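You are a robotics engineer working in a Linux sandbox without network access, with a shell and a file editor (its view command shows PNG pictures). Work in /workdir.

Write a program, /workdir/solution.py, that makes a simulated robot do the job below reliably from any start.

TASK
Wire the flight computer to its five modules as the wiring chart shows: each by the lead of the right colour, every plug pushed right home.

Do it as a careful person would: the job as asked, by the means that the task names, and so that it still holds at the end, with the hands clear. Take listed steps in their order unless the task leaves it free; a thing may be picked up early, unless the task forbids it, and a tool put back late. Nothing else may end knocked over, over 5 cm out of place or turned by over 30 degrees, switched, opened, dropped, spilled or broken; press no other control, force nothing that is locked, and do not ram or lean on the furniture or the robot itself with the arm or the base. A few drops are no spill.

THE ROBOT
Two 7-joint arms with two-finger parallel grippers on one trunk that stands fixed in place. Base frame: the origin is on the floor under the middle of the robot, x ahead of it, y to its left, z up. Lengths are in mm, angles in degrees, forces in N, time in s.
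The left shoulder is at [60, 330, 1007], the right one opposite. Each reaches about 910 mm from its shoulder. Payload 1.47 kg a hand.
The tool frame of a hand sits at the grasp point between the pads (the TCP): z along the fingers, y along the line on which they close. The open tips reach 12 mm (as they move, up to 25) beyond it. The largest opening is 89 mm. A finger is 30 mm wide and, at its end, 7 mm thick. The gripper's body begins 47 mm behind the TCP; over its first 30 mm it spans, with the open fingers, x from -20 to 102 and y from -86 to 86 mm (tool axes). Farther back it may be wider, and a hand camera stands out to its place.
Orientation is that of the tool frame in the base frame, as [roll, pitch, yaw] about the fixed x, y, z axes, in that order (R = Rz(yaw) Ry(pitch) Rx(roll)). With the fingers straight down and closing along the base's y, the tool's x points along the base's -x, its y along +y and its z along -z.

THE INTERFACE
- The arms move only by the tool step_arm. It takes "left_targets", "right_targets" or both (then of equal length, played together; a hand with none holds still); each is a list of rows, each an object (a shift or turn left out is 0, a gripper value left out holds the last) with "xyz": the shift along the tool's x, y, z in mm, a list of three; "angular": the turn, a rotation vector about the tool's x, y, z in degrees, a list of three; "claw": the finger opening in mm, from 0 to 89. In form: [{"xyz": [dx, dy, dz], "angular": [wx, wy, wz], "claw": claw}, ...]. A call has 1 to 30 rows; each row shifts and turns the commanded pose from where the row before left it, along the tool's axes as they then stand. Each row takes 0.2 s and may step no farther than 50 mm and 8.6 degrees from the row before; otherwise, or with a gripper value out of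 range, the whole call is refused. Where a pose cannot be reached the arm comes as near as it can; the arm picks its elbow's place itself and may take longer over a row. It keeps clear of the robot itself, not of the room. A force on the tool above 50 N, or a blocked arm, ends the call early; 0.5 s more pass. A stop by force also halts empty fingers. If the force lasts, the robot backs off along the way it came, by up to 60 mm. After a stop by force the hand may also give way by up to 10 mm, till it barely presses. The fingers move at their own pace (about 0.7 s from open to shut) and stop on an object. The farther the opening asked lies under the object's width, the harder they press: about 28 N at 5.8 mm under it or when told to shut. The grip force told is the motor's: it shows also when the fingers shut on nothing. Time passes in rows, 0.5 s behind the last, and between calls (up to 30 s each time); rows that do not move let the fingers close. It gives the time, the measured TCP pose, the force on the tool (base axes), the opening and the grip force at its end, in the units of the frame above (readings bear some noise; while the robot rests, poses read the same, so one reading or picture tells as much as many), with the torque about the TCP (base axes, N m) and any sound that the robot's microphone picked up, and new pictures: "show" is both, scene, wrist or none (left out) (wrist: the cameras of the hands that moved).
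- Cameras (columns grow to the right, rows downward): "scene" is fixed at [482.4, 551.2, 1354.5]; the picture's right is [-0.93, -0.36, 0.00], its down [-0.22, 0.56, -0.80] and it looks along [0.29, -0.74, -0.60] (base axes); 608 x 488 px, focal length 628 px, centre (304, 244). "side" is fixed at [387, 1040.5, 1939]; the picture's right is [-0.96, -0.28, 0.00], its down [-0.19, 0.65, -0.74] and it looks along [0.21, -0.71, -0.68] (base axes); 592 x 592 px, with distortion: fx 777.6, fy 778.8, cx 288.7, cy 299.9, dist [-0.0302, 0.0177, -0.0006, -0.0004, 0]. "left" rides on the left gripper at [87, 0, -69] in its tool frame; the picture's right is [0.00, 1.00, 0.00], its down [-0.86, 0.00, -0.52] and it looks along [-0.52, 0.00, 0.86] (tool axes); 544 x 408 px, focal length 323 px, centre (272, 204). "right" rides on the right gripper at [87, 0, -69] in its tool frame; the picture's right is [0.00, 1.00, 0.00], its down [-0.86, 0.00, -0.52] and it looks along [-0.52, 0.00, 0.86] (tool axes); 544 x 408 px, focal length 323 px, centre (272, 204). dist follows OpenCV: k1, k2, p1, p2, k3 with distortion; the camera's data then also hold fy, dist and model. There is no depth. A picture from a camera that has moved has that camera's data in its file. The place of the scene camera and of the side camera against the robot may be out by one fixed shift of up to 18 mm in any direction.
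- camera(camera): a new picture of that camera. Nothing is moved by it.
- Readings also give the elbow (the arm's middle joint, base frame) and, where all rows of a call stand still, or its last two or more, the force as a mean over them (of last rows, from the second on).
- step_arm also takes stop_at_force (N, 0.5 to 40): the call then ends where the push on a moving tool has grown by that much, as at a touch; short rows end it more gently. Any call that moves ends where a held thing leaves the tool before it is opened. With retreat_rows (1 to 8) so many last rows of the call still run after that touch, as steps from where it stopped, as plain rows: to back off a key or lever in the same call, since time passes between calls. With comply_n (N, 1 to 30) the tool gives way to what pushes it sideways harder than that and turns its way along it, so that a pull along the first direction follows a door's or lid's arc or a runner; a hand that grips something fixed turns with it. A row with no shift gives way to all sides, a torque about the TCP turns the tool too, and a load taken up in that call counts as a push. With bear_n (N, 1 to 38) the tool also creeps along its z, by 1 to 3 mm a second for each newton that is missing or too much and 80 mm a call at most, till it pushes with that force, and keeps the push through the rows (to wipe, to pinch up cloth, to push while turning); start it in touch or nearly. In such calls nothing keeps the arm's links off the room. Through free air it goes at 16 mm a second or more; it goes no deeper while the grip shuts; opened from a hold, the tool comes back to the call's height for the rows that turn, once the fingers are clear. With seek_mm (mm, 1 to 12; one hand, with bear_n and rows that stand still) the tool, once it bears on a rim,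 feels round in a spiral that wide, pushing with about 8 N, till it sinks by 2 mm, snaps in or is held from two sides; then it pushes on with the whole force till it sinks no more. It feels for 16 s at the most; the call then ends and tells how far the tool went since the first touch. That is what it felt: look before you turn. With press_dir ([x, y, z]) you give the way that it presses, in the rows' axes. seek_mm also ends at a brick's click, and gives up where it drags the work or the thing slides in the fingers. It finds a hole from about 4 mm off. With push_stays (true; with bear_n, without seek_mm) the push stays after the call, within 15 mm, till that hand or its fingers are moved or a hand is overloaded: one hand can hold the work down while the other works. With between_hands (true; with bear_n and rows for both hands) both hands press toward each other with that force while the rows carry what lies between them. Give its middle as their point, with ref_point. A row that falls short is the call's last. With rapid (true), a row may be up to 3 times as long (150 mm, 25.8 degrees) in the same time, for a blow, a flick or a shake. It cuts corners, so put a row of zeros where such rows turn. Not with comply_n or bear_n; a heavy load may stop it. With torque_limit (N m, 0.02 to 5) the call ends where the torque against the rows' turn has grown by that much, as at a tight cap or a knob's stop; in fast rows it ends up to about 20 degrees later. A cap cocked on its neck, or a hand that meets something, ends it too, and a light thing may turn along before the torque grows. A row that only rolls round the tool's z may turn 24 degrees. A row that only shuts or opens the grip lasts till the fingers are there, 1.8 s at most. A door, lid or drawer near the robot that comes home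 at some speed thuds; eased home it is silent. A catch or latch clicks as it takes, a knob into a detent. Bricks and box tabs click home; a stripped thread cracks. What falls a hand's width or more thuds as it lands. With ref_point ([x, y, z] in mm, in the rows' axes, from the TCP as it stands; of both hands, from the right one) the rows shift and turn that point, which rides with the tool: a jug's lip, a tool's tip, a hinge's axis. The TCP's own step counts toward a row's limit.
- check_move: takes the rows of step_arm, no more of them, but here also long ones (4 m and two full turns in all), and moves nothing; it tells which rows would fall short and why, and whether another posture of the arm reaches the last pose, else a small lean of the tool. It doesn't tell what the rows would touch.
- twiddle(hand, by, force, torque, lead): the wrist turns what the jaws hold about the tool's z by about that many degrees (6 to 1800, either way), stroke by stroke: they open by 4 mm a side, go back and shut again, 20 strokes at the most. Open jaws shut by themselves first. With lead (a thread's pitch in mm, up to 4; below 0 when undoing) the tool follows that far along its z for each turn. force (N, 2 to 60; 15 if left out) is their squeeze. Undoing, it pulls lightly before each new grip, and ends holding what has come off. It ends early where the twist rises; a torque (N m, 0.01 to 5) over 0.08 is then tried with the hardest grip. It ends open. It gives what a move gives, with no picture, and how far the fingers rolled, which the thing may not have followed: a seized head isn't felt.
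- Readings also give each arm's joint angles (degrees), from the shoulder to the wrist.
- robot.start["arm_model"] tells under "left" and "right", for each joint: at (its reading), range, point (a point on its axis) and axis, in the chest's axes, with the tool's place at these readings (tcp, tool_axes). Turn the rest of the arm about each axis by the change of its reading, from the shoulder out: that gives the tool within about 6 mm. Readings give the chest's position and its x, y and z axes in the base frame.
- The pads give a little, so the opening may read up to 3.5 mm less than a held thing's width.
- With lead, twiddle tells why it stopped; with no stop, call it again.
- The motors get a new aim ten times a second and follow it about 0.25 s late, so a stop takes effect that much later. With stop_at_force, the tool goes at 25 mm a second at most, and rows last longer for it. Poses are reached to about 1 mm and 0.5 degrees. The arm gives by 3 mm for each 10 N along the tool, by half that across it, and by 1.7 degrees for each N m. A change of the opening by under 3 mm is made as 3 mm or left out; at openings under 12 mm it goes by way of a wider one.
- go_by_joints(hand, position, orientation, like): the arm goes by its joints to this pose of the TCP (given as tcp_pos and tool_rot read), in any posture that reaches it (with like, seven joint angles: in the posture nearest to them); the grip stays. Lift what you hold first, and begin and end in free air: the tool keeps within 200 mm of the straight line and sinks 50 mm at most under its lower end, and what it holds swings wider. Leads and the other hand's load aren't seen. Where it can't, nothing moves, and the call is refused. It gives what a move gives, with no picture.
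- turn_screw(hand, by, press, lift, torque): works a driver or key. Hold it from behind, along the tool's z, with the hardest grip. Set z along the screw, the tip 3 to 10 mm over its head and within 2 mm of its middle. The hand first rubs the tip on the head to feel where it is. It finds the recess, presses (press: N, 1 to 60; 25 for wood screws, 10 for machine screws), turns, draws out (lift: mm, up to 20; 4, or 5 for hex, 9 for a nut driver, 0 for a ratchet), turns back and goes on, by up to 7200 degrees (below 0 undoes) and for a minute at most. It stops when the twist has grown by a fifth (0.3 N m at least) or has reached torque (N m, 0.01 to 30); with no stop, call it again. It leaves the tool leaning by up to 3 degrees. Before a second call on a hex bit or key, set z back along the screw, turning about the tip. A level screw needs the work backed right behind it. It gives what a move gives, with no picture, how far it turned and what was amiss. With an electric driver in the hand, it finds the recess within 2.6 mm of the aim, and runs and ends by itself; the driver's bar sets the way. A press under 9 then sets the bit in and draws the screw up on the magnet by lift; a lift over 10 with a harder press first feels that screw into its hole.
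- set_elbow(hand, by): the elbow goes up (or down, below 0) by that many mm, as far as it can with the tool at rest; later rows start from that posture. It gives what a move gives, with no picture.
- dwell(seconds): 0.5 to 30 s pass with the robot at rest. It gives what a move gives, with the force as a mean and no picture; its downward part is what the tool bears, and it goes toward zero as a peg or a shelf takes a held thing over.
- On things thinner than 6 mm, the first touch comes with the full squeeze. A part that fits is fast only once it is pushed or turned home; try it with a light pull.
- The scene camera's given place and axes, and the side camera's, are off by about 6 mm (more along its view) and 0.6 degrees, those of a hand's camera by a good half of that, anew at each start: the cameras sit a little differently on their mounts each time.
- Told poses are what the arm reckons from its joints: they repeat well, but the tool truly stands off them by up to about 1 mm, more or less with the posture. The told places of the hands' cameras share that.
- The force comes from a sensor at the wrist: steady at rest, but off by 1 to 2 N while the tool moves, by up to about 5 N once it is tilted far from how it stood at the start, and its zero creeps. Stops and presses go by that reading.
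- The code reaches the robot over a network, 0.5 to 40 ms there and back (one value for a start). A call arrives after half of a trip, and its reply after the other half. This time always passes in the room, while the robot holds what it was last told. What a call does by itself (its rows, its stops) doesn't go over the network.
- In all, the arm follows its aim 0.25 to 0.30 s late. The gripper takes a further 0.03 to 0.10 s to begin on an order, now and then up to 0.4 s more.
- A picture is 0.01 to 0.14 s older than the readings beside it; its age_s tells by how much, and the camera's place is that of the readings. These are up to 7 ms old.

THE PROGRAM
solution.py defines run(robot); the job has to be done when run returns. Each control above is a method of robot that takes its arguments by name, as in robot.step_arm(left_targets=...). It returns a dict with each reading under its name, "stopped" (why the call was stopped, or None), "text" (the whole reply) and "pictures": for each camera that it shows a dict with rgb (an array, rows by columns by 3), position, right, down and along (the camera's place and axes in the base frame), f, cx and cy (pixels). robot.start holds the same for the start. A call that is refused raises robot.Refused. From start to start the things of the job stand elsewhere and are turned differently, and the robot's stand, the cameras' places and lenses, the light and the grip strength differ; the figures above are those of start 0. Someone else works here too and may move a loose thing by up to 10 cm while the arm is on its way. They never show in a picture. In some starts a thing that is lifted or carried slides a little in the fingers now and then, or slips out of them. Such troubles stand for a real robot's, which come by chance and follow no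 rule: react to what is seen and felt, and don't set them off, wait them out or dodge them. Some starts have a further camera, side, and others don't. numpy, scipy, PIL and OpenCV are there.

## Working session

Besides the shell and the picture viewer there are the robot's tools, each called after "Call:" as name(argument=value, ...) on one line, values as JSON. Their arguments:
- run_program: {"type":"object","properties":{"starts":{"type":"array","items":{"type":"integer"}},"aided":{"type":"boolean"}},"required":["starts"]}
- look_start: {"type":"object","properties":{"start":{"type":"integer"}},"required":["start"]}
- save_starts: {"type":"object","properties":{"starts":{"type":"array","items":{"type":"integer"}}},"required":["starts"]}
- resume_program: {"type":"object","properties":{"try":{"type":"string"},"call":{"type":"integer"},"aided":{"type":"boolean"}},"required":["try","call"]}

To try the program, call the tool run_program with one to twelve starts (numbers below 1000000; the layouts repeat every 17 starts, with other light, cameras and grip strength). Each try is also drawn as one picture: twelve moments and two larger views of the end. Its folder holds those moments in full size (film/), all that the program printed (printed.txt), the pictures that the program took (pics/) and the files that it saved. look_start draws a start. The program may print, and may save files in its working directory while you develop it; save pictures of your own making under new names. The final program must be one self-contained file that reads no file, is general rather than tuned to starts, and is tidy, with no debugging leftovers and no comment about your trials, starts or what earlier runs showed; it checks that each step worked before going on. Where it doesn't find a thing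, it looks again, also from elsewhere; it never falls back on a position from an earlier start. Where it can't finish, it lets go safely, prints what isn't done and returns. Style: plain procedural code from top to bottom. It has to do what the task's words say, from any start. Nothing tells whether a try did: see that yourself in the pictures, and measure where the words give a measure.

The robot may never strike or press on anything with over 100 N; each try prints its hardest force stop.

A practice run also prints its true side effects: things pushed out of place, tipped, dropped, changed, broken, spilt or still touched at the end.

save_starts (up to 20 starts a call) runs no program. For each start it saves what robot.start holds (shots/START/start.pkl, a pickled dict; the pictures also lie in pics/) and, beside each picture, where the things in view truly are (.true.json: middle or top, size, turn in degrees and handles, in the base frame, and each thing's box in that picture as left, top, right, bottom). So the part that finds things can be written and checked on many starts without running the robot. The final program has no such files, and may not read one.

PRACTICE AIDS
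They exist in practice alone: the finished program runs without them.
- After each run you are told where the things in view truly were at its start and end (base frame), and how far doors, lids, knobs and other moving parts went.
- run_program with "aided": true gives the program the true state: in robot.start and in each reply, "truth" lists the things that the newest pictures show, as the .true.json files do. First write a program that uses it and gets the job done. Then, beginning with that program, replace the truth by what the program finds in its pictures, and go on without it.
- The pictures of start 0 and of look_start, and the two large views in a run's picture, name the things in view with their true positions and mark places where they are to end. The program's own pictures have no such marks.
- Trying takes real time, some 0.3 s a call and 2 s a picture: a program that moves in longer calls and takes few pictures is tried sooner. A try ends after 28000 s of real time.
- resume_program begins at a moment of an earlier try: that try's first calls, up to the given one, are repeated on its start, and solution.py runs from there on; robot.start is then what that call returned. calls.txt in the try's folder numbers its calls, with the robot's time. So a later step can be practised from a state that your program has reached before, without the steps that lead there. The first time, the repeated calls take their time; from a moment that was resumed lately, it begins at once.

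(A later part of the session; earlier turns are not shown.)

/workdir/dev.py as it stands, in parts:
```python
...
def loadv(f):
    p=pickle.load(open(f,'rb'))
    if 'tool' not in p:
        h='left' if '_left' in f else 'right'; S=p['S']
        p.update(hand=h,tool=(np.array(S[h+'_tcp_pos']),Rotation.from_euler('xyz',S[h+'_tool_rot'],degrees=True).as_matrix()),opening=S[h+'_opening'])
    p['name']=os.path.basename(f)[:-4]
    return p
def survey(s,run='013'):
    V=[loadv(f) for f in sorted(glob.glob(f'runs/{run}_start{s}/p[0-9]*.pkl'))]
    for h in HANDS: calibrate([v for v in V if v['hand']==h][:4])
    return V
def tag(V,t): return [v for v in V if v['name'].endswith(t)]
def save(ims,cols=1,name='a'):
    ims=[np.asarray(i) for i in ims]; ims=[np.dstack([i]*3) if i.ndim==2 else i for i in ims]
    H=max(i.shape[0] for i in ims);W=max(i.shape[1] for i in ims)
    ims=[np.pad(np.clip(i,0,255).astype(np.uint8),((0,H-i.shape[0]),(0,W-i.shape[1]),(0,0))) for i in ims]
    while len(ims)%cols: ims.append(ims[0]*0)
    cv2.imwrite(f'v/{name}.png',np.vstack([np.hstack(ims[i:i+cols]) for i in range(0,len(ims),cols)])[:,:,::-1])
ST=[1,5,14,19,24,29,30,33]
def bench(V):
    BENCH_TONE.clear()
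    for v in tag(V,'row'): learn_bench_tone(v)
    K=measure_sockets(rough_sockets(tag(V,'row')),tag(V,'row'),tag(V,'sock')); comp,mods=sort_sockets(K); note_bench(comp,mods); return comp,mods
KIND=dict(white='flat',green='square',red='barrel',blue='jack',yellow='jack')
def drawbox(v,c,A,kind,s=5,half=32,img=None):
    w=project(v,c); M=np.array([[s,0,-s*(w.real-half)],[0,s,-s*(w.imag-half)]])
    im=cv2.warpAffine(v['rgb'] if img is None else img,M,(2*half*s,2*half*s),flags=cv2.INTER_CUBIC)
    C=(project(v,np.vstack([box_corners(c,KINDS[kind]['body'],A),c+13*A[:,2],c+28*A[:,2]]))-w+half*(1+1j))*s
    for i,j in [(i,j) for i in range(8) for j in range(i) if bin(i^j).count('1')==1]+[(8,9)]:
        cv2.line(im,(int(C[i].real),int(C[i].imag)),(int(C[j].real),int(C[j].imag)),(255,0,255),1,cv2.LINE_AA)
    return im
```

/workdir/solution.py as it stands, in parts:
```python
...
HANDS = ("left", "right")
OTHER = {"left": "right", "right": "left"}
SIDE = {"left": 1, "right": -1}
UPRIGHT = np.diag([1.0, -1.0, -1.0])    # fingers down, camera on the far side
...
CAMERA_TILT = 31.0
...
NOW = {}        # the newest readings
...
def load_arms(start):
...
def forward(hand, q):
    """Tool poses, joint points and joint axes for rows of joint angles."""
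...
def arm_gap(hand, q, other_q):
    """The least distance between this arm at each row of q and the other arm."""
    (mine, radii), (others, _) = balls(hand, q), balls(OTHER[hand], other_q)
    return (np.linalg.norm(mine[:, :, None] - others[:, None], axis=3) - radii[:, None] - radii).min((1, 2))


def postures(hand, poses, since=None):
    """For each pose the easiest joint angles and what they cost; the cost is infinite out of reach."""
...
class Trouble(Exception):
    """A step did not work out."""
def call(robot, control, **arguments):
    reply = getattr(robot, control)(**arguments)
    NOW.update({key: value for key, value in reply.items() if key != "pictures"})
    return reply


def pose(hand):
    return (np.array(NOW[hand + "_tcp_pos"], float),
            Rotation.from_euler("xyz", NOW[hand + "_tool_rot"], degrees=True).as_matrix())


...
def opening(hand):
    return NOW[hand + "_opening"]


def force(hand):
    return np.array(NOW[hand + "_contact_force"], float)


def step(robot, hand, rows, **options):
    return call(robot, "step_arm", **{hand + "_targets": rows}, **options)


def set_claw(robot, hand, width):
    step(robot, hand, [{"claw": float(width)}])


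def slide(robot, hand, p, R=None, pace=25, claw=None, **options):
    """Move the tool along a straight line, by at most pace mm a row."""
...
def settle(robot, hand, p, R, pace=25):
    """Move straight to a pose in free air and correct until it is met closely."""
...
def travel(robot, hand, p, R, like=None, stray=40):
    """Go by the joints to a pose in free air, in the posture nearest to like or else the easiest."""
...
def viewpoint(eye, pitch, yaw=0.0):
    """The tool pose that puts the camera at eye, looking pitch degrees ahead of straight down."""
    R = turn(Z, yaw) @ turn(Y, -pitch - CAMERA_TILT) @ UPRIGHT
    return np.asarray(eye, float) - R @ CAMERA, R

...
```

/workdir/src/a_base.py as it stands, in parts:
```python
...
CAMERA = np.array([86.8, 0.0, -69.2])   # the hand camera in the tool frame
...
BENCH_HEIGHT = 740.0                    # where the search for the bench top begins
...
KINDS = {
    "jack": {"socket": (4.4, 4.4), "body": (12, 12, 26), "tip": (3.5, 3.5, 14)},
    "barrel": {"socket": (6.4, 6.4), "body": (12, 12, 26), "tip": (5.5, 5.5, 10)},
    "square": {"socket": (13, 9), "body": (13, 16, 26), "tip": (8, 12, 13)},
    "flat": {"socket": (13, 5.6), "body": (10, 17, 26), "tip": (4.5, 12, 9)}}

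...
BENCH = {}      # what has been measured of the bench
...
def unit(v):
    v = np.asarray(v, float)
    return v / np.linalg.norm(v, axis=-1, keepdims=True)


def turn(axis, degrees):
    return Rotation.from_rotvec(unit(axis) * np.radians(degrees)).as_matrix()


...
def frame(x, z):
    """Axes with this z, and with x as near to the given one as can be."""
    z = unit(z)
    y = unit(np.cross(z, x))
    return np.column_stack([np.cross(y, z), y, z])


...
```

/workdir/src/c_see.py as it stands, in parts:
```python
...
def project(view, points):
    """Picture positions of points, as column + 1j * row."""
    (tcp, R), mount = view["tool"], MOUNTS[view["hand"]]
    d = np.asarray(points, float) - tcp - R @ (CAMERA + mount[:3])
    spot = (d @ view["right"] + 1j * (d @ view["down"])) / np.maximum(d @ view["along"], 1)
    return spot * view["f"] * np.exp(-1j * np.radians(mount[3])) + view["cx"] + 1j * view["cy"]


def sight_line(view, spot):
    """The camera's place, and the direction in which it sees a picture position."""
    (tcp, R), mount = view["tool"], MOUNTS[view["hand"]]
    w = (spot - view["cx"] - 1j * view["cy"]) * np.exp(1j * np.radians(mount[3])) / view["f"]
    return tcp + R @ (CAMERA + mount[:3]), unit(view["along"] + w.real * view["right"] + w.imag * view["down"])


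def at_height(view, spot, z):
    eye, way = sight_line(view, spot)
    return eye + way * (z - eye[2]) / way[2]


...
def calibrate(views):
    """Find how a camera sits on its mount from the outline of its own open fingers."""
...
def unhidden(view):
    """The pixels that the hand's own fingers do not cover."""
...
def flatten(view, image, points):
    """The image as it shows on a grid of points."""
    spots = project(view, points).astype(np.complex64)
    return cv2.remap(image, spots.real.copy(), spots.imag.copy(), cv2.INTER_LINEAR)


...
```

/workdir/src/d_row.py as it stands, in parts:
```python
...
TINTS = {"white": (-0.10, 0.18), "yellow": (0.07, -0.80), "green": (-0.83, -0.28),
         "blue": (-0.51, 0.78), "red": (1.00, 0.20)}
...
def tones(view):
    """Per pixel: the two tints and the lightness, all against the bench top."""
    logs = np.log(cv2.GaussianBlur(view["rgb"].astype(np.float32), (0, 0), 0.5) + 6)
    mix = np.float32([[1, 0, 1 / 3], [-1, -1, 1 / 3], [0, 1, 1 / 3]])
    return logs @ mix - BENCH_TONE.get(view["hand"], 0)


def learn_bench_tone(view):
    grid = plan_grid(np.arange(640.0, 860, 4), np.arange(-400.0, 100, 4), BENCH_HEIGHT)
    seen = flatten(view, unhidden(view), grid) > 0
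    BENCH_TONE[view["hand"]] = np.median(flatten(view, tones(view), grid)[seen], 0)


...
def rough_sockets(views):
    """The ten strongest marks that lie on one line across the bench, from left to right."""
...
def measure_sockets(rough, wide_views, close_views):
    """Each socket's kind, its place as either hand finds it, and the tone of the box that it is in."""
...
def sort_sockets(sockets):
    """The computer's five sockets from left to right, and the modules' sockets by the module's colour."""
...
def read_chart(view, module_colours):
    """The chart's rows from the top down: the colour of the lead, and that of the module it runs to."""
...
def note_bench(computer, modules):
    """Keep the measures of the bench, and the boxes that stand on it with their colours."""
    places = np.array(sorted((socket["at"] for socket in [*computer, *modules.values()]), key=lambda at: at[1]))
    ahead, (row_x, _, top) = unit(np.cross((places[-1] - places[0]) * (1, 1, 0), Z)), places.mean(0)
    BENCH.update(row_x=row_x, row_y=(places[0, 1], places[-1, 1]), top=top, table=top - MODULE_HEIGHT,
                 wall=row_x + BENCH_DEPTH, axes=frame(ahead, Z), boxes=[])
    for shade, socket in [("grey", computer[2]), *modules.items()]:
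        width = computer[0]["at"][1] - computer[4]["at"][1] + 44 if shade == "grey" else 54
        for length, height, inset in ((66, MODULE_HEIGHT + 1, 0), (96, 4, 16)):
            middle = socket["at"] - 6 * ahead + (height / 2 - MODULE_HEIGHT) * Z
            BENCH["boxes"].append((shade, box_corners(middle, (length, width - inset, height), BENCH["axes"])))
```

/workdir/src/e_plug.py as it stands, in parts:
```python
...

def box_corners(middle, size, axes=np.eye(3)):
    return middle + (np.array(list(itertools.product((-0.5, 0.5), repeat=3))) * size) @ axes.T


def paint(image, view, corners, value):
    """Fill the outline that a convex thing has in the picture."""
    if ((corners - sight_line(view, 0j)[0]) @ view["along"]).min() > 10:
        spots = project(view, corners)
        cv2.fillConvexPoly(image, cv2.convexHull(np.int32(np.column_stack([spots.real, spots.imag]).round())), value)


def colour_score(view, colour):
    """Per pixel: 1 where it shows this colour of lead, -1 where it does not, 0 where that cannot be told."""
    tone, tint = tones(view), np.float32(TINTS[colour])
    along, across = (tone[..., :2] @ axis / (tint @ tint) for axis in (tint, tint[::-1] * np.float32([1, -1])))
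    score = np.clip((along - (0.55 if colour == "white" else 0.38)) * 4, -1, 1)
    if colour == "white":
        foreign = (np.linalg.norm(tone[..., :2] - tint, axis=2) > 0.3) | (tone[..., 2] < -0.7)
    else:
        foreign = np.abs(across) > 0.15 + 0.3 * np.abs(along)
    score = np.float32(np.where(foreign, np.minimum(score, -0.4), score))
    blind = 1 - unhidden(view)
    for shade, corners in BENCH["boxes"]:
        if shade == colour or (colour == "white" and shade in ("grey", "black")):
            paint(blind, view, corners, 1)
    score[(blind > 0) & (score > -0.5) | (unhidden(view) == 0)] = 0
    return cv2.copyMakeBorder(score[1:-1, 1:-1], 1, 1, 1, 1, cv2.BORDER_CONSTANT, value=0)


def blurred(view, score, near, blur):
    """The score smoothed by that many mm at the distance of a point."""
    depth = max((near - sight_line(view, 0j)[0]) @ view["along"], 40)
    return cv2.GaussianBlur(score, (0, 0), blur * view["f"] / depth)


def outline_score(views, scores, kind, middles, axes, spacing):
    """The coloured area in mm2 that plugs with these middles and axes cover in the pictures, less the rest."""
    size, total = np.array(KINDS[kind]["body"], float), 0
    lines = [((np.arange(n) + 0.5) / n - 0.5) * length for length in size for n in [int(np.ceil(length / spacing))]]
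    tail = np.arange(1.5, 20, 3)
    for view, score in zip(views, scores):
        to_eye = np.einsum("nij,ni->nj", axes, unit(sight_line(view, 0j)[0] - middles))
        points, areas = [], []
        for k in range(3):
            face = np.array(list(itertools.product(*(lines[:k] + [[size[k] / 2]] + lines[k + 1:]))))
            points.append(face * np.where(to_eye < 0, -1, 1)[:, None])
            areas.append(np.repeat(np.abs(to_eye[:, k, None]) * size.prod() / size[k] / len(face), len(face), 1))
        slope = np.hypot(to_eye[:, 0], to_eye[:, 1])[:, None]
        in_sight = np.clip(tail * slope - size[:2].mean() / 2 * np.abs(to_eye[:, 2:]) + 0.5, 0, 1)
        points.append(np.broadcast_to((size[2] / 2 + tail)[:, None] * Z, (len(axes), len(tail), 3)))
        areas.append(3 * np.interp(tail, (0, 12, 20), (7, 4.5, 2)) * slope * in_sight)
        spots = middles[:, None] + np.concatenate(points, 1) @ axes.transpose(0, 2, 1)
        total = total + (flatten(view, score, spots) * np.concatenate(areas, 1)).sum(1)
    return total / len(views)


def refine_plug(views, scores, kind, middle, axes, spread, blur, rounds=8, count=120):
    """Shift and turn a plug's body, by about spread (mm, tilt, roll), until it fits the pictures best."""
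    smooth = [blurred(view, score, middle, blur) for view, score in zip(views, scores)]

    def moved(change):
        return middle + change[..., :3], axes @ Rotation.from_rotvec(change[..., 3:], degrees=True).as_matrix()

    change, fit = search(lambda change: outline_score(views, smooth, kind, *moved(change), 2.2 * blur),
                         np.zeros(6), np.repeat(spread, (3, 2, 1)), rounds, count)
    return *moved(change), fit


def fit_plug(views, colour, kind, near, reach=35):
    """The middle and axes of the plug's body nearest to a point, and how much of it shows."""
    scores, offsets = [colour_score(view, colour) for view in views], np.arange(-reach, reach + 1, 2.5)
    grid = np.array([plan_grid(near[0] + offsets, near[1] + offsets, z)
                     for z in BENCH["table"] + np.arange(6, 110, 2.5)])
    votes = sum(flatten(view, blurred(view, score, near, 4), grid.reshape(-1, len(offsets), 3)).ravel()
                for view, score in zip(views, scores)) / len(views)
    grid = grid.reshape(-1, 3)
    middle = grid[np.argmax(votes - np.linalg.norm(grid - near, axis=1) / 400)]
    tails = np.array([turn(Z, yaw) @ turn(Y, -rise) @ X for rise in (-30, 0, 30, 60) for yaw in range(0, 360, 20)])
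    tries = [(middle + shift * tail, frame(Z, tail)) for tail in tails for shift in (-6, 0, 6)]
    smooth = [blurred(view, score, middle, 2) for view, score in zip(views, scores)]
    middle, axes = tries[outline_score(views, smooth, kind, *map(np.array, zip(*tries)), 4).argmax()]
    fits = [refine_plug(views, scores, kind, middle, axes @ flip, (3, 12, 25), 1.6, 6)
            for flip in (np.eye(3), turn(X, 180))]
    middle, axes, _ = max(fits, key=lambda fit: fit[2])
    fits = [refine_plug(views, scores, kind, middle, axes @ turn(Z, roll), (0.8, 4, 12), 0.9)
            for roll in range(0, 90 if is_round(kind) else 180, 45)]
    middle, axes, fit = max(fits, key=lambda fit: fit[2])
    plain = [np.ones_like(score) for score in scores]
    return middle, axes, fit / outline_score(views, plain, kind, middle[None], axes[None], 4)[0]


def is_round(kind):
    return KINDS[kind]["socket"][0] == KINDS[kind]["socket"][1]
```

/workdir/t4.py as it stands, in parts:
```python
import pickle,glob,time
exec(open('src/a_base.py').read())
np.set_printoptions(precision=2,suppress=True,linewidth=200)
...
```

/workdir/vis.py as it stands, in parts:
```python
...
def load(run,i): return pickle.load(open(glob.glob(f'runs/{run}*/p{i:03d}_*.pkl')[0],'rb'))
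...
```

View /workdir/v/a.png

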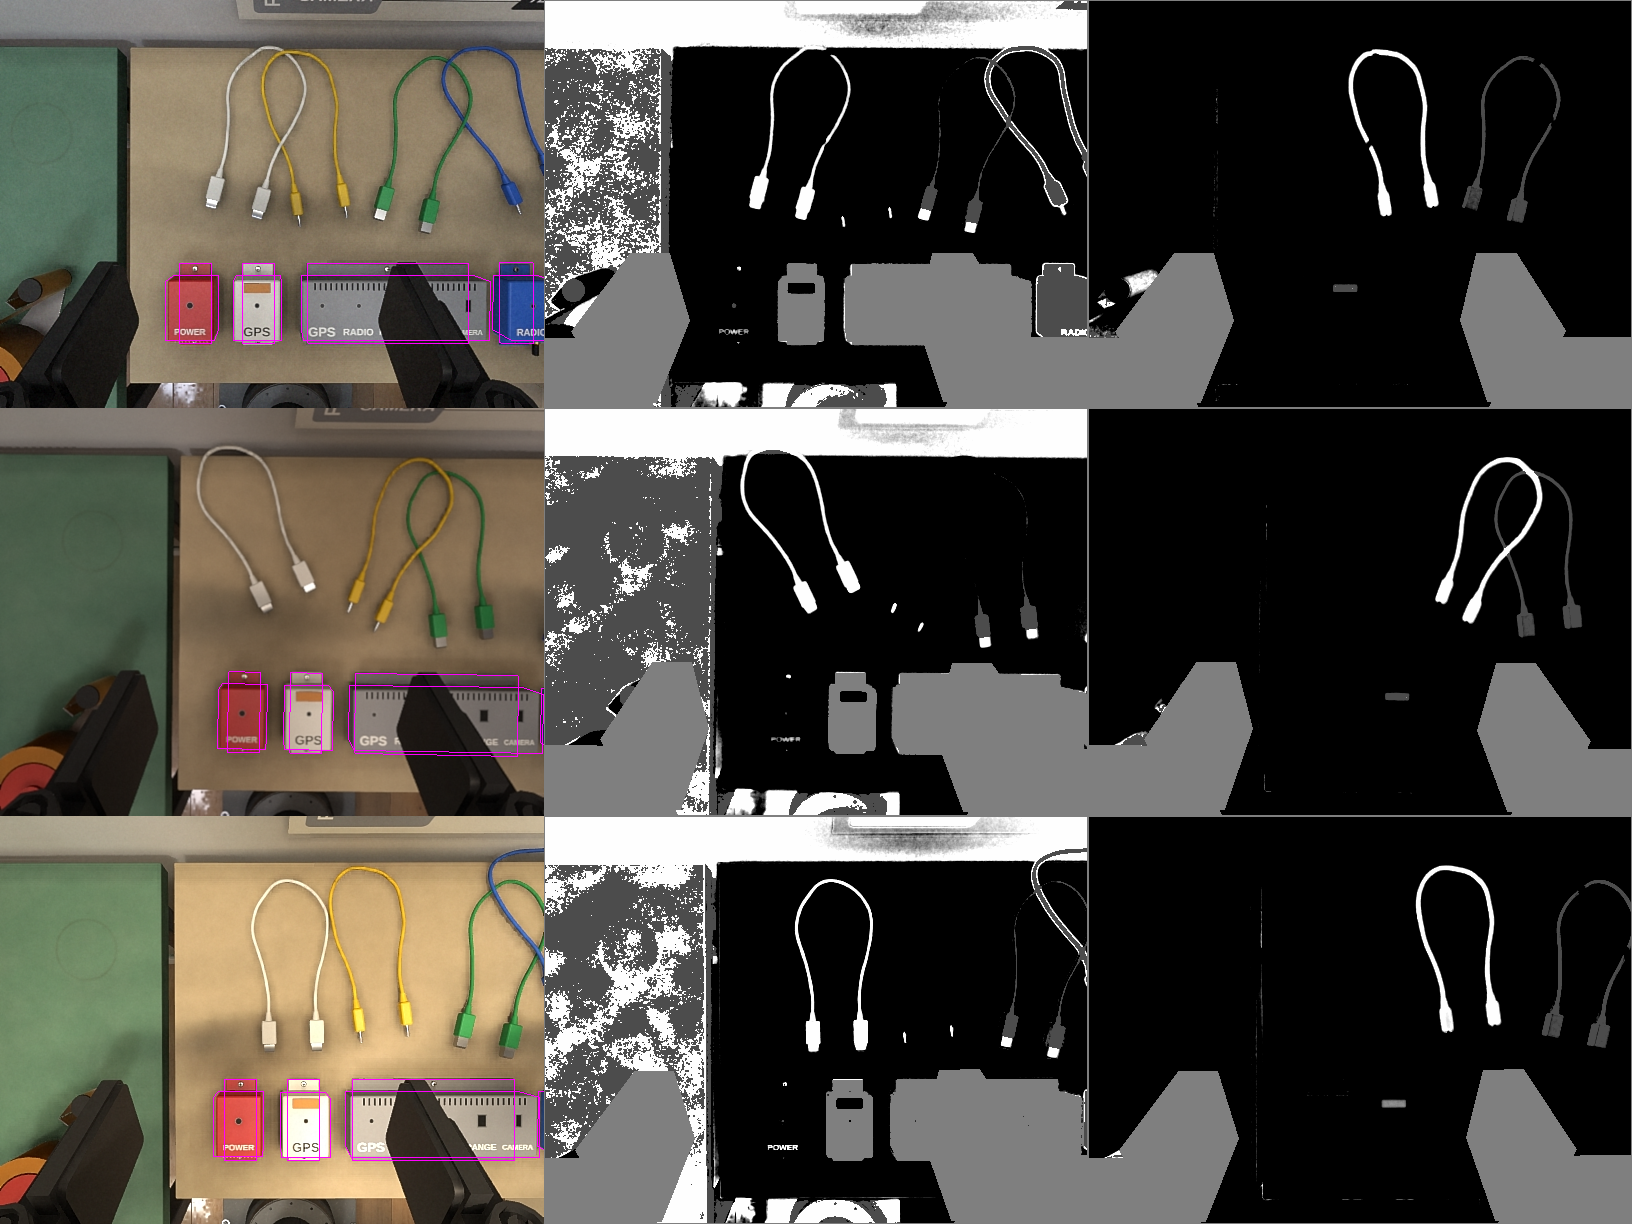

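```bash
cd /workdir && python3 - <<'EOF'
s=open('src/e_plug.py').read()
a=s.index('def colour_score'); b=s.index('def blurred')
s=s[:a]+'''def colour_score(view, colour):
    """Per pixel: 1 where it shows this colour of lead, -1 where it does not, 0 where that cannot be told."""
    tone, tint = tones(view), np.float32(TINTS[colour])
    along, across = (tone[..., :2] @ axis / (tint @ tint) for axis in (tint, tint[::-1] * np.float32([1, -1])))
    score = np.clip((along - EDGE_SHARE[colour]) * 4, -1, 1)
    if colour == "white":
        foreign = (np.linalg.norm(tone[..., :2] - tint, axis=2) > 0.22) | (tone[..., 2] < -0.7)
    else:
        foreign = np.abs(across) > 0.15 + 0.3 * np.abs(along)
    score = np.where(foreign, np.minimum(score, -0.4), score)
    rows, columns = np.indices(score.shape)
    x, y, _ = np.moveaxis(at_height(view, columns + 1j * rows, BENCH["table"]), -1, 0)
    blind = np.uint8((x < BENCH["x"][0]) | (x > BENCH["x"][1]) | (y < BENCH["y"][0]) | (y > BENCH["y"][1]))
    for shade, corners in BENCH["boxes"]:
        if shade == colour or (colour == "white" and shade != "yellow"):
            paint(blind, view, corners, 1)
    score[(blind > 0) & (score > -0.5) | (unhidden(view) == 0)] = 0
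    return np.float32(score)


'''+s[b:]
a=s.index('def outline_score'); b=s.index('def refine_plug')
s=s[:a]+'''def outline_score(views, scores, lead, middles, axes, spacing):
    """The area in mm2 of the lead's colour, less that of others, that plugs in these poses cover in a picture."""
    size, total = np.array(lead["body"], float), 0
    lines = [((np.arange(n) + 0.5) / n - 0.5) * length for length in size for n in [int(np.ceil(length / spacing))]]
    stubs = [((0, 0, 1.5 + 3 * i), 3 * width) for i, width in enumerate((7, 6.5, 5.5, 5, 4, 3, 2))]
    if lead["colour"] == "white":       # bare metal has the tint of white
        stubs += [((0, y, -z), 9) for y in (-3, 0, 3) for z in np.arange(1.5, lead["tip"][2], 3)]
    stub, stub_area = np.array([point for point, _ in stubs], float), np.array([area for _, area in stubs])
    for view, score in zip(views, scores):
        to_eye = np.einsum("nij,ni->nj", axes, unit(sight_line(view, 0j)[0] - middles))
        points, areas = [], []
        for k in range(3):
            face = np.array(list(itertools.product(*(lines[:k] + [[size[k] / 2]] + lines[k + 1:]))))
            points.append(face * np.where(to_eye < 0, -1, 1)[:, None])
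            areas.append(np.repeat(np.abs(to_eye[:, k, None]) * size.prod() / size[k] / len(face), len(face), 1))
        slope = np.hypot(to_eye[:, 0], to_eye[:, 1])[:, None]
        in_sight = np.clip((np.abs(stub[:, 2]) * slope - size[0] / 2 * np.abs(to_eye[:, 2:])) / 3 + 0.5, 0, 1)
        points.append(np.broadcast_to(stub + np.sign(stub) * size / 2 * Z, (len(axes), *stub.shape)))
        areas.append(stub_area * slope * in_sight)
        spots = middles[:, None] + np.concatenate(points, 1) @ axes.transpose(0, 2, 1)
        total = total + (flatten(view, score, spots) * np.concatenate(areas, 1)).sum(1)
    return total / len(views)


'''+s[b:]
s=s.replace('scores, kind, middle','scores, lead, middle').replace('smooth, kind,','smooth, lead,').replace('plain, kind','plain, lead').replace('def fit_plug(views, colour, kind, near','def fit_plug(views, lead, near').replace('colour_score(view, colour) for view in views','colour_score(view, lead["colour"]) for view in views').replace('is_round(kind) else','lead["round"] else')
s=s[:s.index('def is_round')]
s=s.replace('''def box_corners''','''# How far towards its full tint a pixel is that lies on the very edge of a plug.
EDGE_SHARE = {"white": 0.6, "yellow": 0.5, "green": 0.38, "blue": 0.45, "red": 0.38}


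def box_corners''')
open('src/e_plug.py','w').write(s)
s=open('src/c_see.py').read()
s=s.replace('''    return tcp + R @ (CAMERA + mount[:3]), unit(view["along"] + w.real * view["right"] + w.imag * view["down"])''','''    way = view["along"] + np.multiply.outer(w.real, view["right"]) + np.multiply.outer(w.imag, view["down"])
    return tcp + R @ (CAMERA + mount[:3]), unit(way)''').replace("return eye + way * (z - eye[2]) / way[2]","return eye + way * (z - eye[2]) / np.minimum(way[..., 2:], -1e-3)")
open('src/c_see.py','w').write(s)
s=open('src/d_row.py').read()
s=s.replace('''axes=frame(ahead, Z), boxes=[])''','''axes=frame(ahead, Z), boxes=[],
                 x=(row_x - 85, row_x + 295), y=(places[0, 1] - 250, places[-1, 1] + 55))''')
open('src/d_row.py','w').write(s)
s=open('src/a_base.py').read()
s=s.replace('"tip": (3.5, 3.5, 14)}','"tip": (3.5, 3.5, 14), "round": True}').replace('"tip": (5.5, 5.5, 10)}','"tip": (5.5, 5.5, 10), "round": True}').replace('"tip": (8, 12, 13)}','"tip": (8, 12, 13), "round": False}').replace('"tip": (4.5, 12, 9)}','"tip": (4.5, 12, 9), "round": False}')
open('src/a_base.py','w').write(s)
open('dev.py','a').write("LEAD={c:dict(KINDS[k],colour=c) for c,k in KIND.items()}\n")
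EOF
cat > t8.py <<'EOF'
exec(open('dev.py').read())
import collections
out=[];E=collections.defaultdict(list);T=[]
for s in ST:
    V=survey(s); bench(V)
    tr={(t['name'],tuple(t['centre'])):t for v in V for t in v['S']['truth'] if 'plug' in t['name']}
    for t in tr.values():
        c=np.array(t['centre']); col=t['name'].split()[0]; L=LEAD[col]
        W=[v for v in tag(V,'plug') if abs(v['tool'][0][1]-c[1])<170 and 15<project(v,c).imag<250]
        if len(W)<2: continue
        t0=time.time(); m,A,f=fit_plug(W,L,c+[8,-9,0]); T.append(time.time()-t0)
        tl=turn(Z,t['yaw']+90)@X; e=frame(Z,tl).T@(m+A[:,2]*(12-L['tip'][2])/2-c); a=frame(Z,tl).T@A
        roll=np.degrees(np.arctan2(a[1,0],a[0,0])); per=90 if L['round'] else 180; roll=(roll+per/2)%per-per/2
        E[col].append([*e,np.degrees(np.arctan2(a[1,2],a[2,2])),np.degrees(np.arcsin(a[0,2])),roll,f*10])
        if (abs(roll)>14 or np.abs(e).max()>2.2) and len(out)<28: out+=[drawbox(v,m,A,KIND[col],4,28) for v in W[:2]]; print(s,col,np.array(E[col][-1]))
print(np.mean(T))
for k,v in E.items(): print(k,len(v),np.mean(v,0),np.std(v,0))
save(out,8)
EOF
python3 t8.py
```

```text
1 white [  1.9  -0.1   0.1   1.   -2.4 -47.8   8.8]
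1 green [-0.3 -0.7  0.6  0.7 -2.6 85.4  9.5]
1 green [  0.3  -0.6   1.1  -0.   -1.4 -87.5   8.5]
1 red [-0.3 -1.5  2.9  1.3  0.6  8.5  7.7]
1 red [-0.7 -0.7  2.7 -0.7  1.4 -0.1  7.8]
5 white [  3.   -2.1   0.7   1.7  -3.5 -66.4   8.9]
5 white [  1.6  -1.7   0.8   0.5   0.4 -80.1   8.8]
5 yellow [ 0.6 -1.4  2.7 -0.1 -0.7 -4.9  7.9]
5 green [  1.2  -1.5   2.2   0.4  -0.8 -86.6   8.7]
5 green [ 1.3 -1.8  1.6  0.1 -1.5 89.   9.1]
5 blue [-0.4 -0.8  3.4  0.8  2.8  3.   7.9]
5 blue [-1.  -0.5  3.7  0.4 -0.7 -2.8  8. ]
5 red [ -2.5  -0.9   2.4  -1.4   2.9 -12.5   8.4]
14 white [  2.3  -0.    2.9   0.7   0.3 -47.7   8.2]
0.17826770652424206
white 14 [  1.2  -0.2   1.7   0.3  -0.8 -30.9   8.6] [ 1.4  0.8  1.1  1.   2.2 41.9  0.3]
yellow 16 [-0.5 -0.   2.6  0.2 -0.7 -2.9  8. ] [1.  0.9 0.8 0.3 1.5 4.2 0.3]
green 16 [ 0.4 -0.2  2.1  0.  -0.9 10.5  9. ] [ 1.   0.9  0.7  0.4  2.8 85.5  0.3]
blue 15 [-0.5 -0.2  2.5  0.2  1.2  1.2  7.9] [0.7 0.7 0.7 0.9 1.7 6.4 0.3]
red 5 [-1.2 -0.5  2.4 -0.1  2.3 -1.7  8. ] [0.7 0.7 0.4 1.1 1.1 7.  0.3]
```

View /workdir/v/a.png

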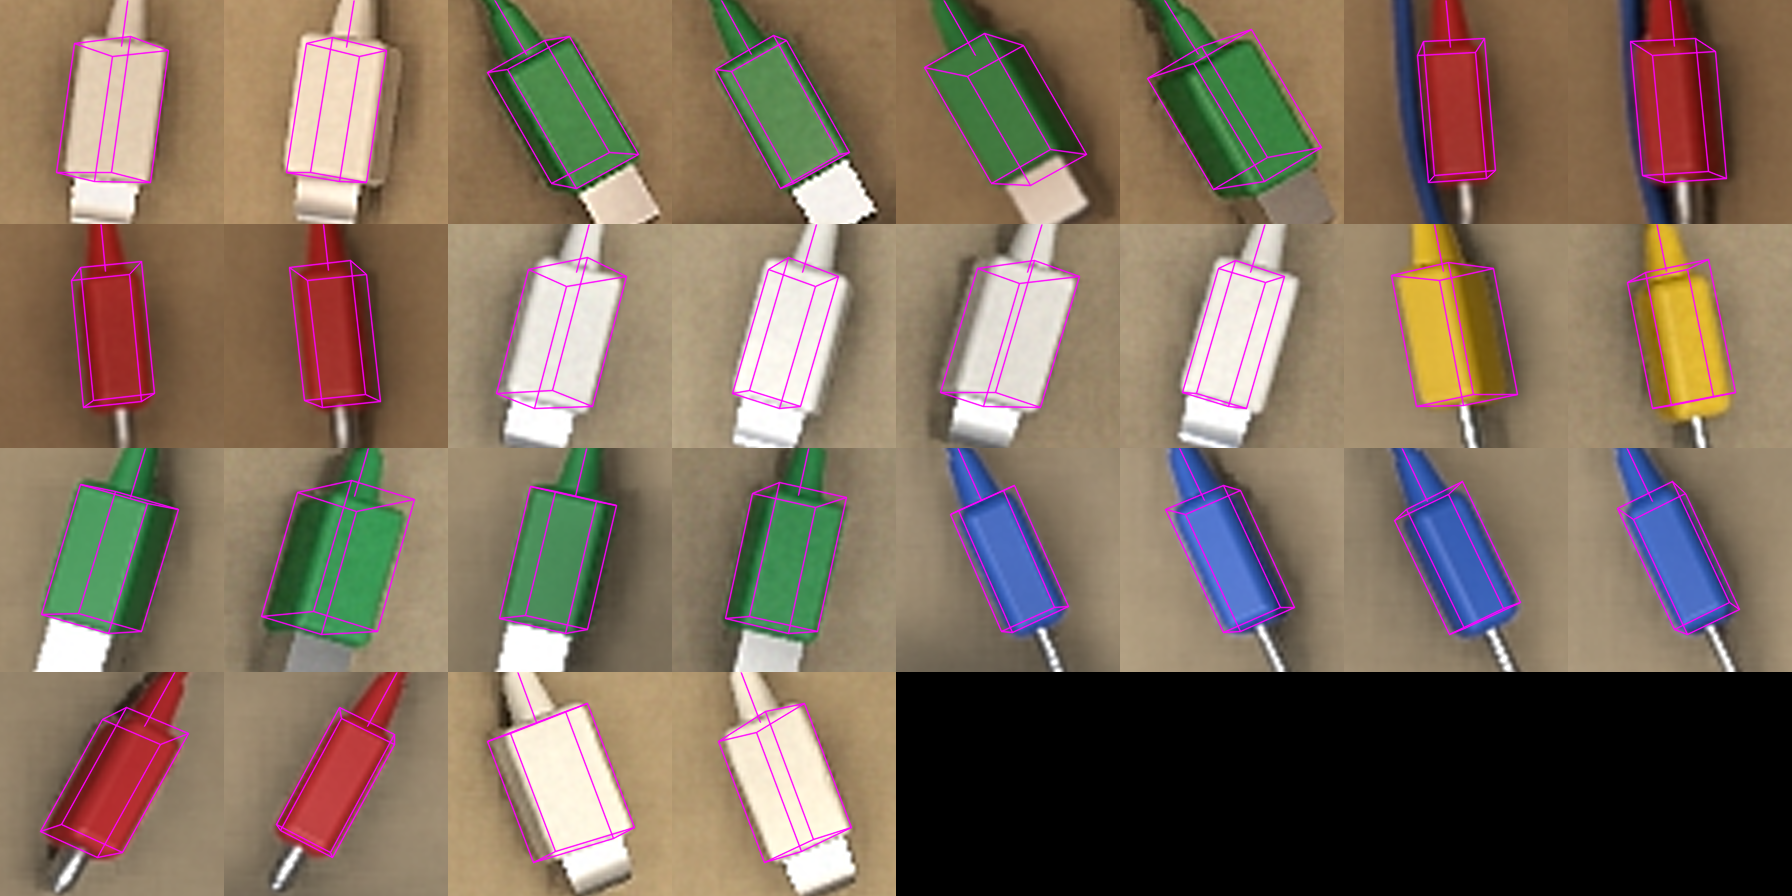

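```bash
cd /workdir && cat > src/f_hands.py <<'EOF'

# ---------------------------------------------------------------- gripping

# For either end of a plug's body: the fingers' middle behind its front face, and their lean towards the cord.
GRIPS = {"front": (-6.0, 0.0), "rear": (29.0, 26.0)}


def grip_pose(plug, end, quarter, depth):
    """The tool pose that grips a plug from one of its four sides, with the TCP depth mm short of its axis."""
    (front, axes), (behind, lean) = plug, GRIPS[end]
    way, tail = axes @ turn(Z, 90 * quarter) @ X, axes[:, 2]
    z = way * np.cos(np.radians(lean)) - tail * np.sin(np.radians(lean))
    return front + behind * tail - depth * z, frame(tail, z)


def new_hold(hand, end, plug):
    """What a hand holds: the plug's pose in the tool frame."""
    tcp, R = pose(hand)
    return {"hand": hand, "end": end, "front": R.T @ (plug[0] - tcp), "axes": R.T @ plug[1], "width": opening(hand)}


def held_plug(hold):
    tcp, R = pose(hold["hand"])
    return tcp + R @ hold["front"], R @ hold["axes"]


def carrying(hold, plug):
    """The tool pose that puts the held plug into this pose."""
    R = plug[1] @ hold["axes"].T
    return plug[0] - R @ hold["front"], R


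def backed_off(tool, distance):
    return tool[0] - distance * tool[1][:, 2], tool[1]


def approach(robot, hand, tool, q, distance, stray=40):
    """Go to a pose that far back from the tool pose, in a posture that leads on to q."""
    travel(robot, hand, *backed_off(tool, distance), like=q, stray=stray)


def park(robot, hand):
    place = np.array([420, SIDE[hand] * 380, BENCH_HEIGHT + 310])
    if np.linalg.norm(pose(hand)[0] - place) > 20:
        travel(robot, hand, place, UPRIGHT, like=[0, 0, 0, 110, 0, 70, 0], stray=80)


def plan_pass(hold, quarters, near):
    """Where to hold the plug out, and how the other hand takes its free end."""
    giver, taker, end = hold["hand"], OTHER[hold["hand"]], "rear" if hold["end"] == "front" else "front"
    side = int(np.round(np.arctan2(hold["axes"][2, 1], hold["axes"][2, 0]) / (np.pi / 2)))
    options = []
    for x, y, rise, swing in itertools.product((0, 50), (-200, -120, -40, 40, 120), (30, 60), (0, 45, 90)):
        if quarters == 2 and swing != 90:
            continue
        axes = turn(Y, -rise) @ frame(-Z, X) @ turn(Z, -SIDE[giver] * swing - 90 * side)
        plug = np.array([BENCH["row_x"] + x, y, BENCH["top"] + 130]), axes
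        options.append((plug, carrying(hold, plug), grip_pose(plug, end, side + SIDE[giver] * quarters, 14)))
    (give_q, give_cost), (take_q, take_cost) = (postures(hand, [option[i] for option in options])
                                                for i, hand in ((1, giver), (2, taker)))
    away = np.array([np.linalg.norm(plug[0] - near) for plug, _, _ in options])
    cost = give_cost + take_cost + away / 8 + np.maximum(-arm_gap(giver, give_q, take_q), 0) * 3
    best = cost.argmin()
    if not np.isfinite(cost[best]):
        raise Trouble("there is no place to pass the plug")
    return options[best][1], give_q[best], take_q[best], end, side + SIDE[giver] * quarters


def pass_plug(robot, hold, quarters, near, error=0):
    """Let the other hand take the plug by its free end, from a quarter or a half turn further round."""
    giver, taker = hold["hand"], OTHER[hold["hand"]]
    tool, give_q, take_q, end, quarter = plan_pass(hold, quarters, near)
    travel(robot, giver, *tool, like=give_q, stray=30)
    plug = held_plug(hold)
    tool = grip_pose(plug, end, quarter + error / 90, 14)
    approach(robot, taker, tool, take_q, 70)
    set_claw(robot, taker, 32)
    look(robot, giver), look(robot, taker)
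    settle(robot, taker, *tool)
    set_claw(robot, taker, 0)
    print('  taken', opening(taker), opening(giver), force(taker), force(giver))
    set_claw(robot, giver, 32)
    slide(robot, giver, *backed_off(pose(giver), 70))
    print('  freed', opening(taker), force(taker))
    return new_hold(taker, end, plug)


def plug_in(robot, hold, lead, socket):
    hand = hold["hand"]
    mouth = socket.get(hand, socket["at"])
    front = mouth + (lead["tip"][2] + 4) * Z
    side = int(np.round(np.arctan2(hold["axes"][2, 1], hold["axes"][2, 0]) / (np.pi / 2)))
    tool = carrying(hold, (front, BENCH["axes"] @ turn(Z, -90 * side)))
    q, cost = postures(hand, [tool])
    travel(robot, hand, tool[0] + (-30, 0, 45), tool[1], like=q[0], stray=30)
    slide(robot, hand, tool[0] + 12 * Z, tool[1])
    settle(robot, hand, *tool)
    look(robot, hand)
    t0 = NOW['time']
    reply = step(robot, hand, [{}] * 3, bear_n=22, seek_mm=4, press_dir=(tool[1].T @ -Z).tolist())
    print('  insert', lead['colour'], hand, 'side', side, q.round(), 'snap' in reply['text'], round(NOW['time'] - t0, 1), (held_plug(hold)[0] - mouth).round(1), force(hand), [l for l in reply['text'].split('\n') if not l.startswith(('left_','right_','chest','time','right joints','left joints'))])
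    set_claw(robot, hand, hold["width"] + 12)
    slide(robot, hand, *backed_off(pose(hand), 70))

EOF
cat > src/g_job.py <<'EOF'

# ---------------------------------------------------------------- the job

def look(robot, hand):
    return snapshot(robot, hand)


def look_from(robot, hand, eye, pitch, yaw=0.0):
    travel(robot, hand, *viewpoint(eye, pitch, yaw))
    return look(robot, hand)


def survey_bench(robot):
    """Find the sockets and read the chart; the leads, each with its colour, kind and two sockets."""
    views = {hand: [] for hand in HANDS}
    for hand in sorted(HANDS, key=lambda hand: abs(pose(hand)[0][1])):
        park(robot, hand)
    for hand in HANDS:
        views[hand].append(look_from(robot, hand, (770, SIDE[hand] * 160 - 100, BENCH_HEIGHT + 320), -CAMERA_TILT))
        calibrate(views[hand])
        learn_bench_tone(views[hand][0])
    wide = [views[hand][0] for hand in HANDS]
    rough = rough_sockets(wide)
    park(robot, "right")
    for hand, ends in (("left", (0, 6)), ("right", (2, 9))):
        for y in np.linspace(rough[ends[0]][1] - 20, rough[ends[1]][1] + 20, 4):
            views[hand].append(look_from(robot, hand, (rough[4][0] + 87, y, rough[4][2] + 150), -CAMERA_TILT))
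        calibrate(views[hand])
        if hand == "left":
            park(robot, hand)
    computer, modules = sort_sockets(measure_sockets(rough, wide, views["left"][1:] + views["right"][1:]))
    note_bench(computer, modules)
    chart = read_chart(look_from(robot, "right", (BENCH["row_x"] + 20, np.mean(BENCH["row_y"]) - 100,
                                                  BENCH["table"] + 410), 42, 10), modules)
    if any(socket["kind"] != modules[module]["kind"] for socket, (_, module) in zip(computer, chart)):
        raise Trouble("the chart joins sockets of different kinds")
    return [dict(KINDS[socket["kind"]], colour=colour, sockets=[socket, modules[module]])
            for socket, (colour, module) in zip(computer, chart)]

EOF
cat > src/x_dev.py <<'EOF'

import pickle
_N=[0]; _snapshot=snapshot
def snapshot(robot,hand):
    v=_snapshot(robot,hand); v['S']={k:w for k,w in NOW.items() if k not in('text','arm_model')}; v['mounts']=dict(MOUNTS)
    v['ctx']=dict(BENCH=dict(BENCH),BENCH_TONE=dict(BENCH_TONE))
    pickle.dump(v,open(f'p{_N[0]:03d}_{hand}.pkl','wb')); v['n']=_N[0]; _N[0]+=1
    return v
np.set_printoptions(precision=1,suppress=True,linewidth=200)
EOF
cat > src/x_e1.py <<'EOF'
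def quick_pick(robot,hand,lead,near,end):
    W=[look_from(robot,hand,(near[0]-10,near[1]+d,1000),0) for d in (-100,100)]
    m,A,f=fit_plug(W,lead,np.array(near,float)); t=unit(A[:,2]*(1,1,0)); m[2]=BENCH['table']+lead['body'][0]/2
    plug=(m-15*t,frame(-Z,t)); old=GRIPS['rear']; GRIPS['rear']=(28,0)
    tool=grip_pose(plug,end,0,26-lead['body'][0]/2); GRIPS['rear']=old
    q,c=postures(hand,[tool]); approach(robot,hand,tool,q[0],60); set_claw(robot,hand,32); look(robot,hand)
    settle(robot,hand,*tool); set_claw(robot,hand,0); print('picked',lead['colour'],opening(hand),NOW['time'])
    hold=new_hold(hand,end,plug); slide(robot,hand,pose(hand)[0]+70*Z); return hold
def tops(robot):
    for h in HANDS: park(robot,h)
    for h in HANDS: look_from(robot,h,(700,-100+SIDE[h]*160,1130),0)
    for h in HANDS: park(robot,h)
    call(robot,'camera',camera='scene')
def run(robot):
    NOW.update(robot.start); load_arms(robot.start)
    T={}
    for t in robot.start['truth']:
        if 'plug' in t['name']: T.setdefault(t['name'].split()[0],[]).append(np.array(t['centre']))
    L={l['colour']:l for l in survey_bench(robot)}; park(robot,'right'); print(NOW['time'])
    hold=quick_pick(robot,'right',L['green'],min(T['green'],key=lambda p:p[1]),'rear')
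    near=L['green']['sockets'][0]['at']
    hold=pass_plug(robot,hold,2,near)
    hold=pass_plug(robot,hold,1,near,error=20)
    park(robot,'left'); plug_in(robot,hold,L['green'],L['green']['sockets'][0]); tops(robot)
    hold=quick_pick(robot,'left',L['yellow'],min(T['yellow'],key=lambda p:p[1]),'front')
    near=L['yellow']['sockets'][0]['at']
    hold=pass_plug(robot,hold,1,near,error=30)
    park(robot,'left'); plug_in(robot,hold,L['yellow'],L['yellow']['sockets'][0]); tops(robot)
    hold=quick_pick(robot,'right',L['red'],max(T['red'],key=lambda p:p[1]),'front')
    near=L['red']['sockets'][0]['at']
    hold=pass_plug(robot,hold,1,near,error=40)
    park(robot,'right'); plug_in(robot,hold,L['red'],L['red']['sockets'][0]); tops(robot)
EOF
cat > build.sh <<'EOF'
#!/bin/bash
cd /workdir; cat src/[a-w]_*.py $(for f in "$@"; do echo src/x_$f.py; done) > solution.py
EOF
chmod +x build.sh; ./build.sh dev e1
cat > t9.py <<'EOF'
exec(open('dev.py').read())
V=survey(5); bench(V); s=pickle.load(open('shots/5/start.pkl','rb')); NOW.update(s); load_arms(s)
for h in HANDS: NOW[h+'_joint angles']=[0,0,0,110,0,70,0]
for giver,end,qs in [('left','front',1),('right','front',1),('right','rear',2),('left','rear',2),('right','rear',1)]:
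    plug=(np.array([700,0,745.]),frame(-Z,X)); p,R=grip_pose(plug,end,0,20)
    hold=dict(hand=giver,end=end,front=R.T@(plug[0]-p),axes=R.T@plug[1])
    t=time.time(); tool,gq,tq,e,qu=plan_pass(hold,qs,np.array([583,-100,769]))
    print(giver,end,qs,tool[0],tool[1][:,2],gq,tq,forward(OTHER[giver],tq)[1][0][:,2],arm_gap(giver,gq,tq),round(time.time()-t,2))
EOF
python3 t9.py
```

```text
left front 1 [ 577.9 -100.   894.9] [ 0. -1. -0.] [ 16.   43.7   6.4  99.2 104.3  74.3 -85.5] [17.5 21.5  4.7 96.7 -3.8 58.3 23.7] [ 0.1  0.  -1. ] [27.3] 0.18
right front 1 [ 570.8 -134.1  907.2] [ 0.4  0.7 -0.6] [  8.7   8.3   2.2 129.   84.2  38.9 -70.7] [ 23.3  38.5   9.1  79.9  39.8  51.4 -15. ] [-0.1 -0.6 -0.8] [27.3] 0.18
right rear 2 [615.8 -58.  916.8] [-0.4  0.9 -0.2] [  2.1  52.4   2.4  71.7  67.   97.3 -64.9] [  8.5  40.5   5.4 105.   98.5  80.1 -86.5] [ 0. -1.  0.] [78.8] 0.08
left rear 2 [ 615.8 -102.   916.8] [-0.4 -0.9 -0.2] [ 16.9  59.9   2.6  59.6  74.7  86.8 -56.9] [ -5.7  39.1  -0.4 107.5  85.1  93.5 -86.7] [-0.  1.  0.] [78.8] 0.08
right rear 1 [ 606.8 -120.   932.4] [ 0.1  0.  -1. ] [17.3 21.1  4.9 96.2 -3.8 59.1 23.7] [ 16.6  44.1   6.5  98.6 104.7  73.8 -85.4] [-0. -1. -0.] [29.1] 0.18
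```

Call:
run_program(starts=[0], aided=true)

```text
start 0: the program crashed; ended at 42 s after 30 calls; force stops 0; side effects: none; picture: runs/014_start0/film.png
truly, at the start (base frame, mm): white lead middle [793.0, 135.0, 744.0]; white plug middle [681.0, 156.0, 745.0], turned -87.0 degrees; white plug middle [690.0, 100.0, 745.0], turned -86.0 degrees; yellow lead middle [818.0, 47.0, 744.0]; yellow plug middle [708.0, 41.0, 746.0], turned -71.0 degrees; yellow plug middle [719.0, -15.0, 746.0], turned -72.0 degrees; green lead middle [805.0, -101.0, 743.0]; green plug middle [695.0, -71.0, 746.0], turned -91.0 degrees; green plug middle [694.0, -127.0, 746.0], turned -91.0 degrees; blue lead middle [845.0, -226.0, 743.0]; blue plug middle [742.0, -180.0, 746.0], turned -87.0 degrees; blue plug middle [745.0, -236.0, 746.0], turned -87.0 degrees; red lead middle [841.0, -380.0, 743.0]; red plug middle [758.0, -355.0, 746.0], turned -117.0 degrees; red plug middle [732.0, -405.0, 746.0], turned -117.0 degrees; red tape gun middle [464.0, 349.0, 769.0], turned 2.0 degrees
truly, at the end (base frame, mm): white lead middle [793.0, 135.0, 744.0]; white plug middle [681.0, 156.0, 745.0], turned -87.0 degrees; white plug middle [690.0, 100.0, 745.0], turned -86.0 degrees; yellow lead middle [818.0, 47.0, 744.0]; yellow plug middle [708.0, 41.0, 746.0], turned -71.0 degrees; yellow plug middle [719.0, -15.0, 746.0], turned -72.0 degrees; green lead middle [805.0, -101.0, 743.0]; green plug middle [695.0, -71.0, 746.0], turned -91.0 degrees; green plug middle [694.0, -127.0, 746.0], turned -91.0 degrees; blue lead middle [845.0, -226.0, 743.0]; blue plug middle [742.0, -180.0, 746.0], turned -87.0 degrees; blue plug middle [745.0, -236.0, 746.0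], turned -87.0 degrees; red lead middle [841.0, -380.0, 743.0]; red plug middle [758.0, -355.0, 746.0], turned -117.0 degrees; red plug middle [732.0, -405.0, 746.0], turned -117.0 degrees; red tape gun middle [464.0, 349.0, 769.0], turned 2.0 degrees
Traceback (most recent call last):
  File "solution.py", line 802, in run
    L={l['colour']:l for l in survey_bench(robot)}; park(robot,'right'); print(NOW['time'])
                              ~~~~~~~~~~~~^^^^^^^
  File "solution.py", line 771, in survey_bench
    raise Trouble("the chart joins sockets of different kinds")
<run_path>.Trouble: the chart joins sockets of different kinds
```

```bash
cd /workdir && cat >> dev.py <<'EOF'
def runv(run):
    d=glob.glob(f'runs/{run}*')[0] if not run.startswith('runs') else run
    return [loadv(f) for f in sorted(glob.glob(d+'/p[0-9]*.pkl'))]
def ctx(v):
    MOUNTS.update(v['mounts']); BENCH.clear(); BENCH.update(v['ctx']['BENCH']); BENCH_TONE.update(v['ctx']['BENCH_TONE'])
EOF
cat > t10.py <<'EOF'
exec(open('dev.py').read())
V=runv('014'); ctx(V[-1]); print(MOUNTS)
r=rough_sockets(V[:2]); K=measure_sockets(r,V[:2],V[2:10]); print([(k['kind'],k['at']) for k in K]); c,m=sort_sockets(K); print(list(m)); print(read_chart(V[-1],m))
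save([v['rgb'] for v in V[2:11]],3)
EOF
python3 t10.py
```

```text
{'left': array([ 1.6, -3. , -6.1, -0.4]), 'right': array([1. , 2. , 0.2, 0. ])}
[('jack', array([583.3, 144.8, 768.8])), ('jack', array([583.1,  69.8, 768.7])), ('jack', array([583.2,  -3.3, 768.7])), ('jack', array([583.2, -44.2, 768.7])), ('barrel', array([583.2, -85.1, 768.7])), ('square', array([ 583.2, -126.1,  768.7])), ('flat', array([ 583.3, -167.2,  768.7])), ('jack', array([ 583.3, -240.1,  768.7])), ('flat', array([ 582.8, -315.1,  768.6])), ('square', array([ 582.8, -390. ,  768.6]))]
['red', 'white', 'blue', 'black', 'yellow']
[('blue', 'white'), ('yellow', 'blue'), ('red', 'red'), ('green', 'yellow'), ('white', 'black')]
```

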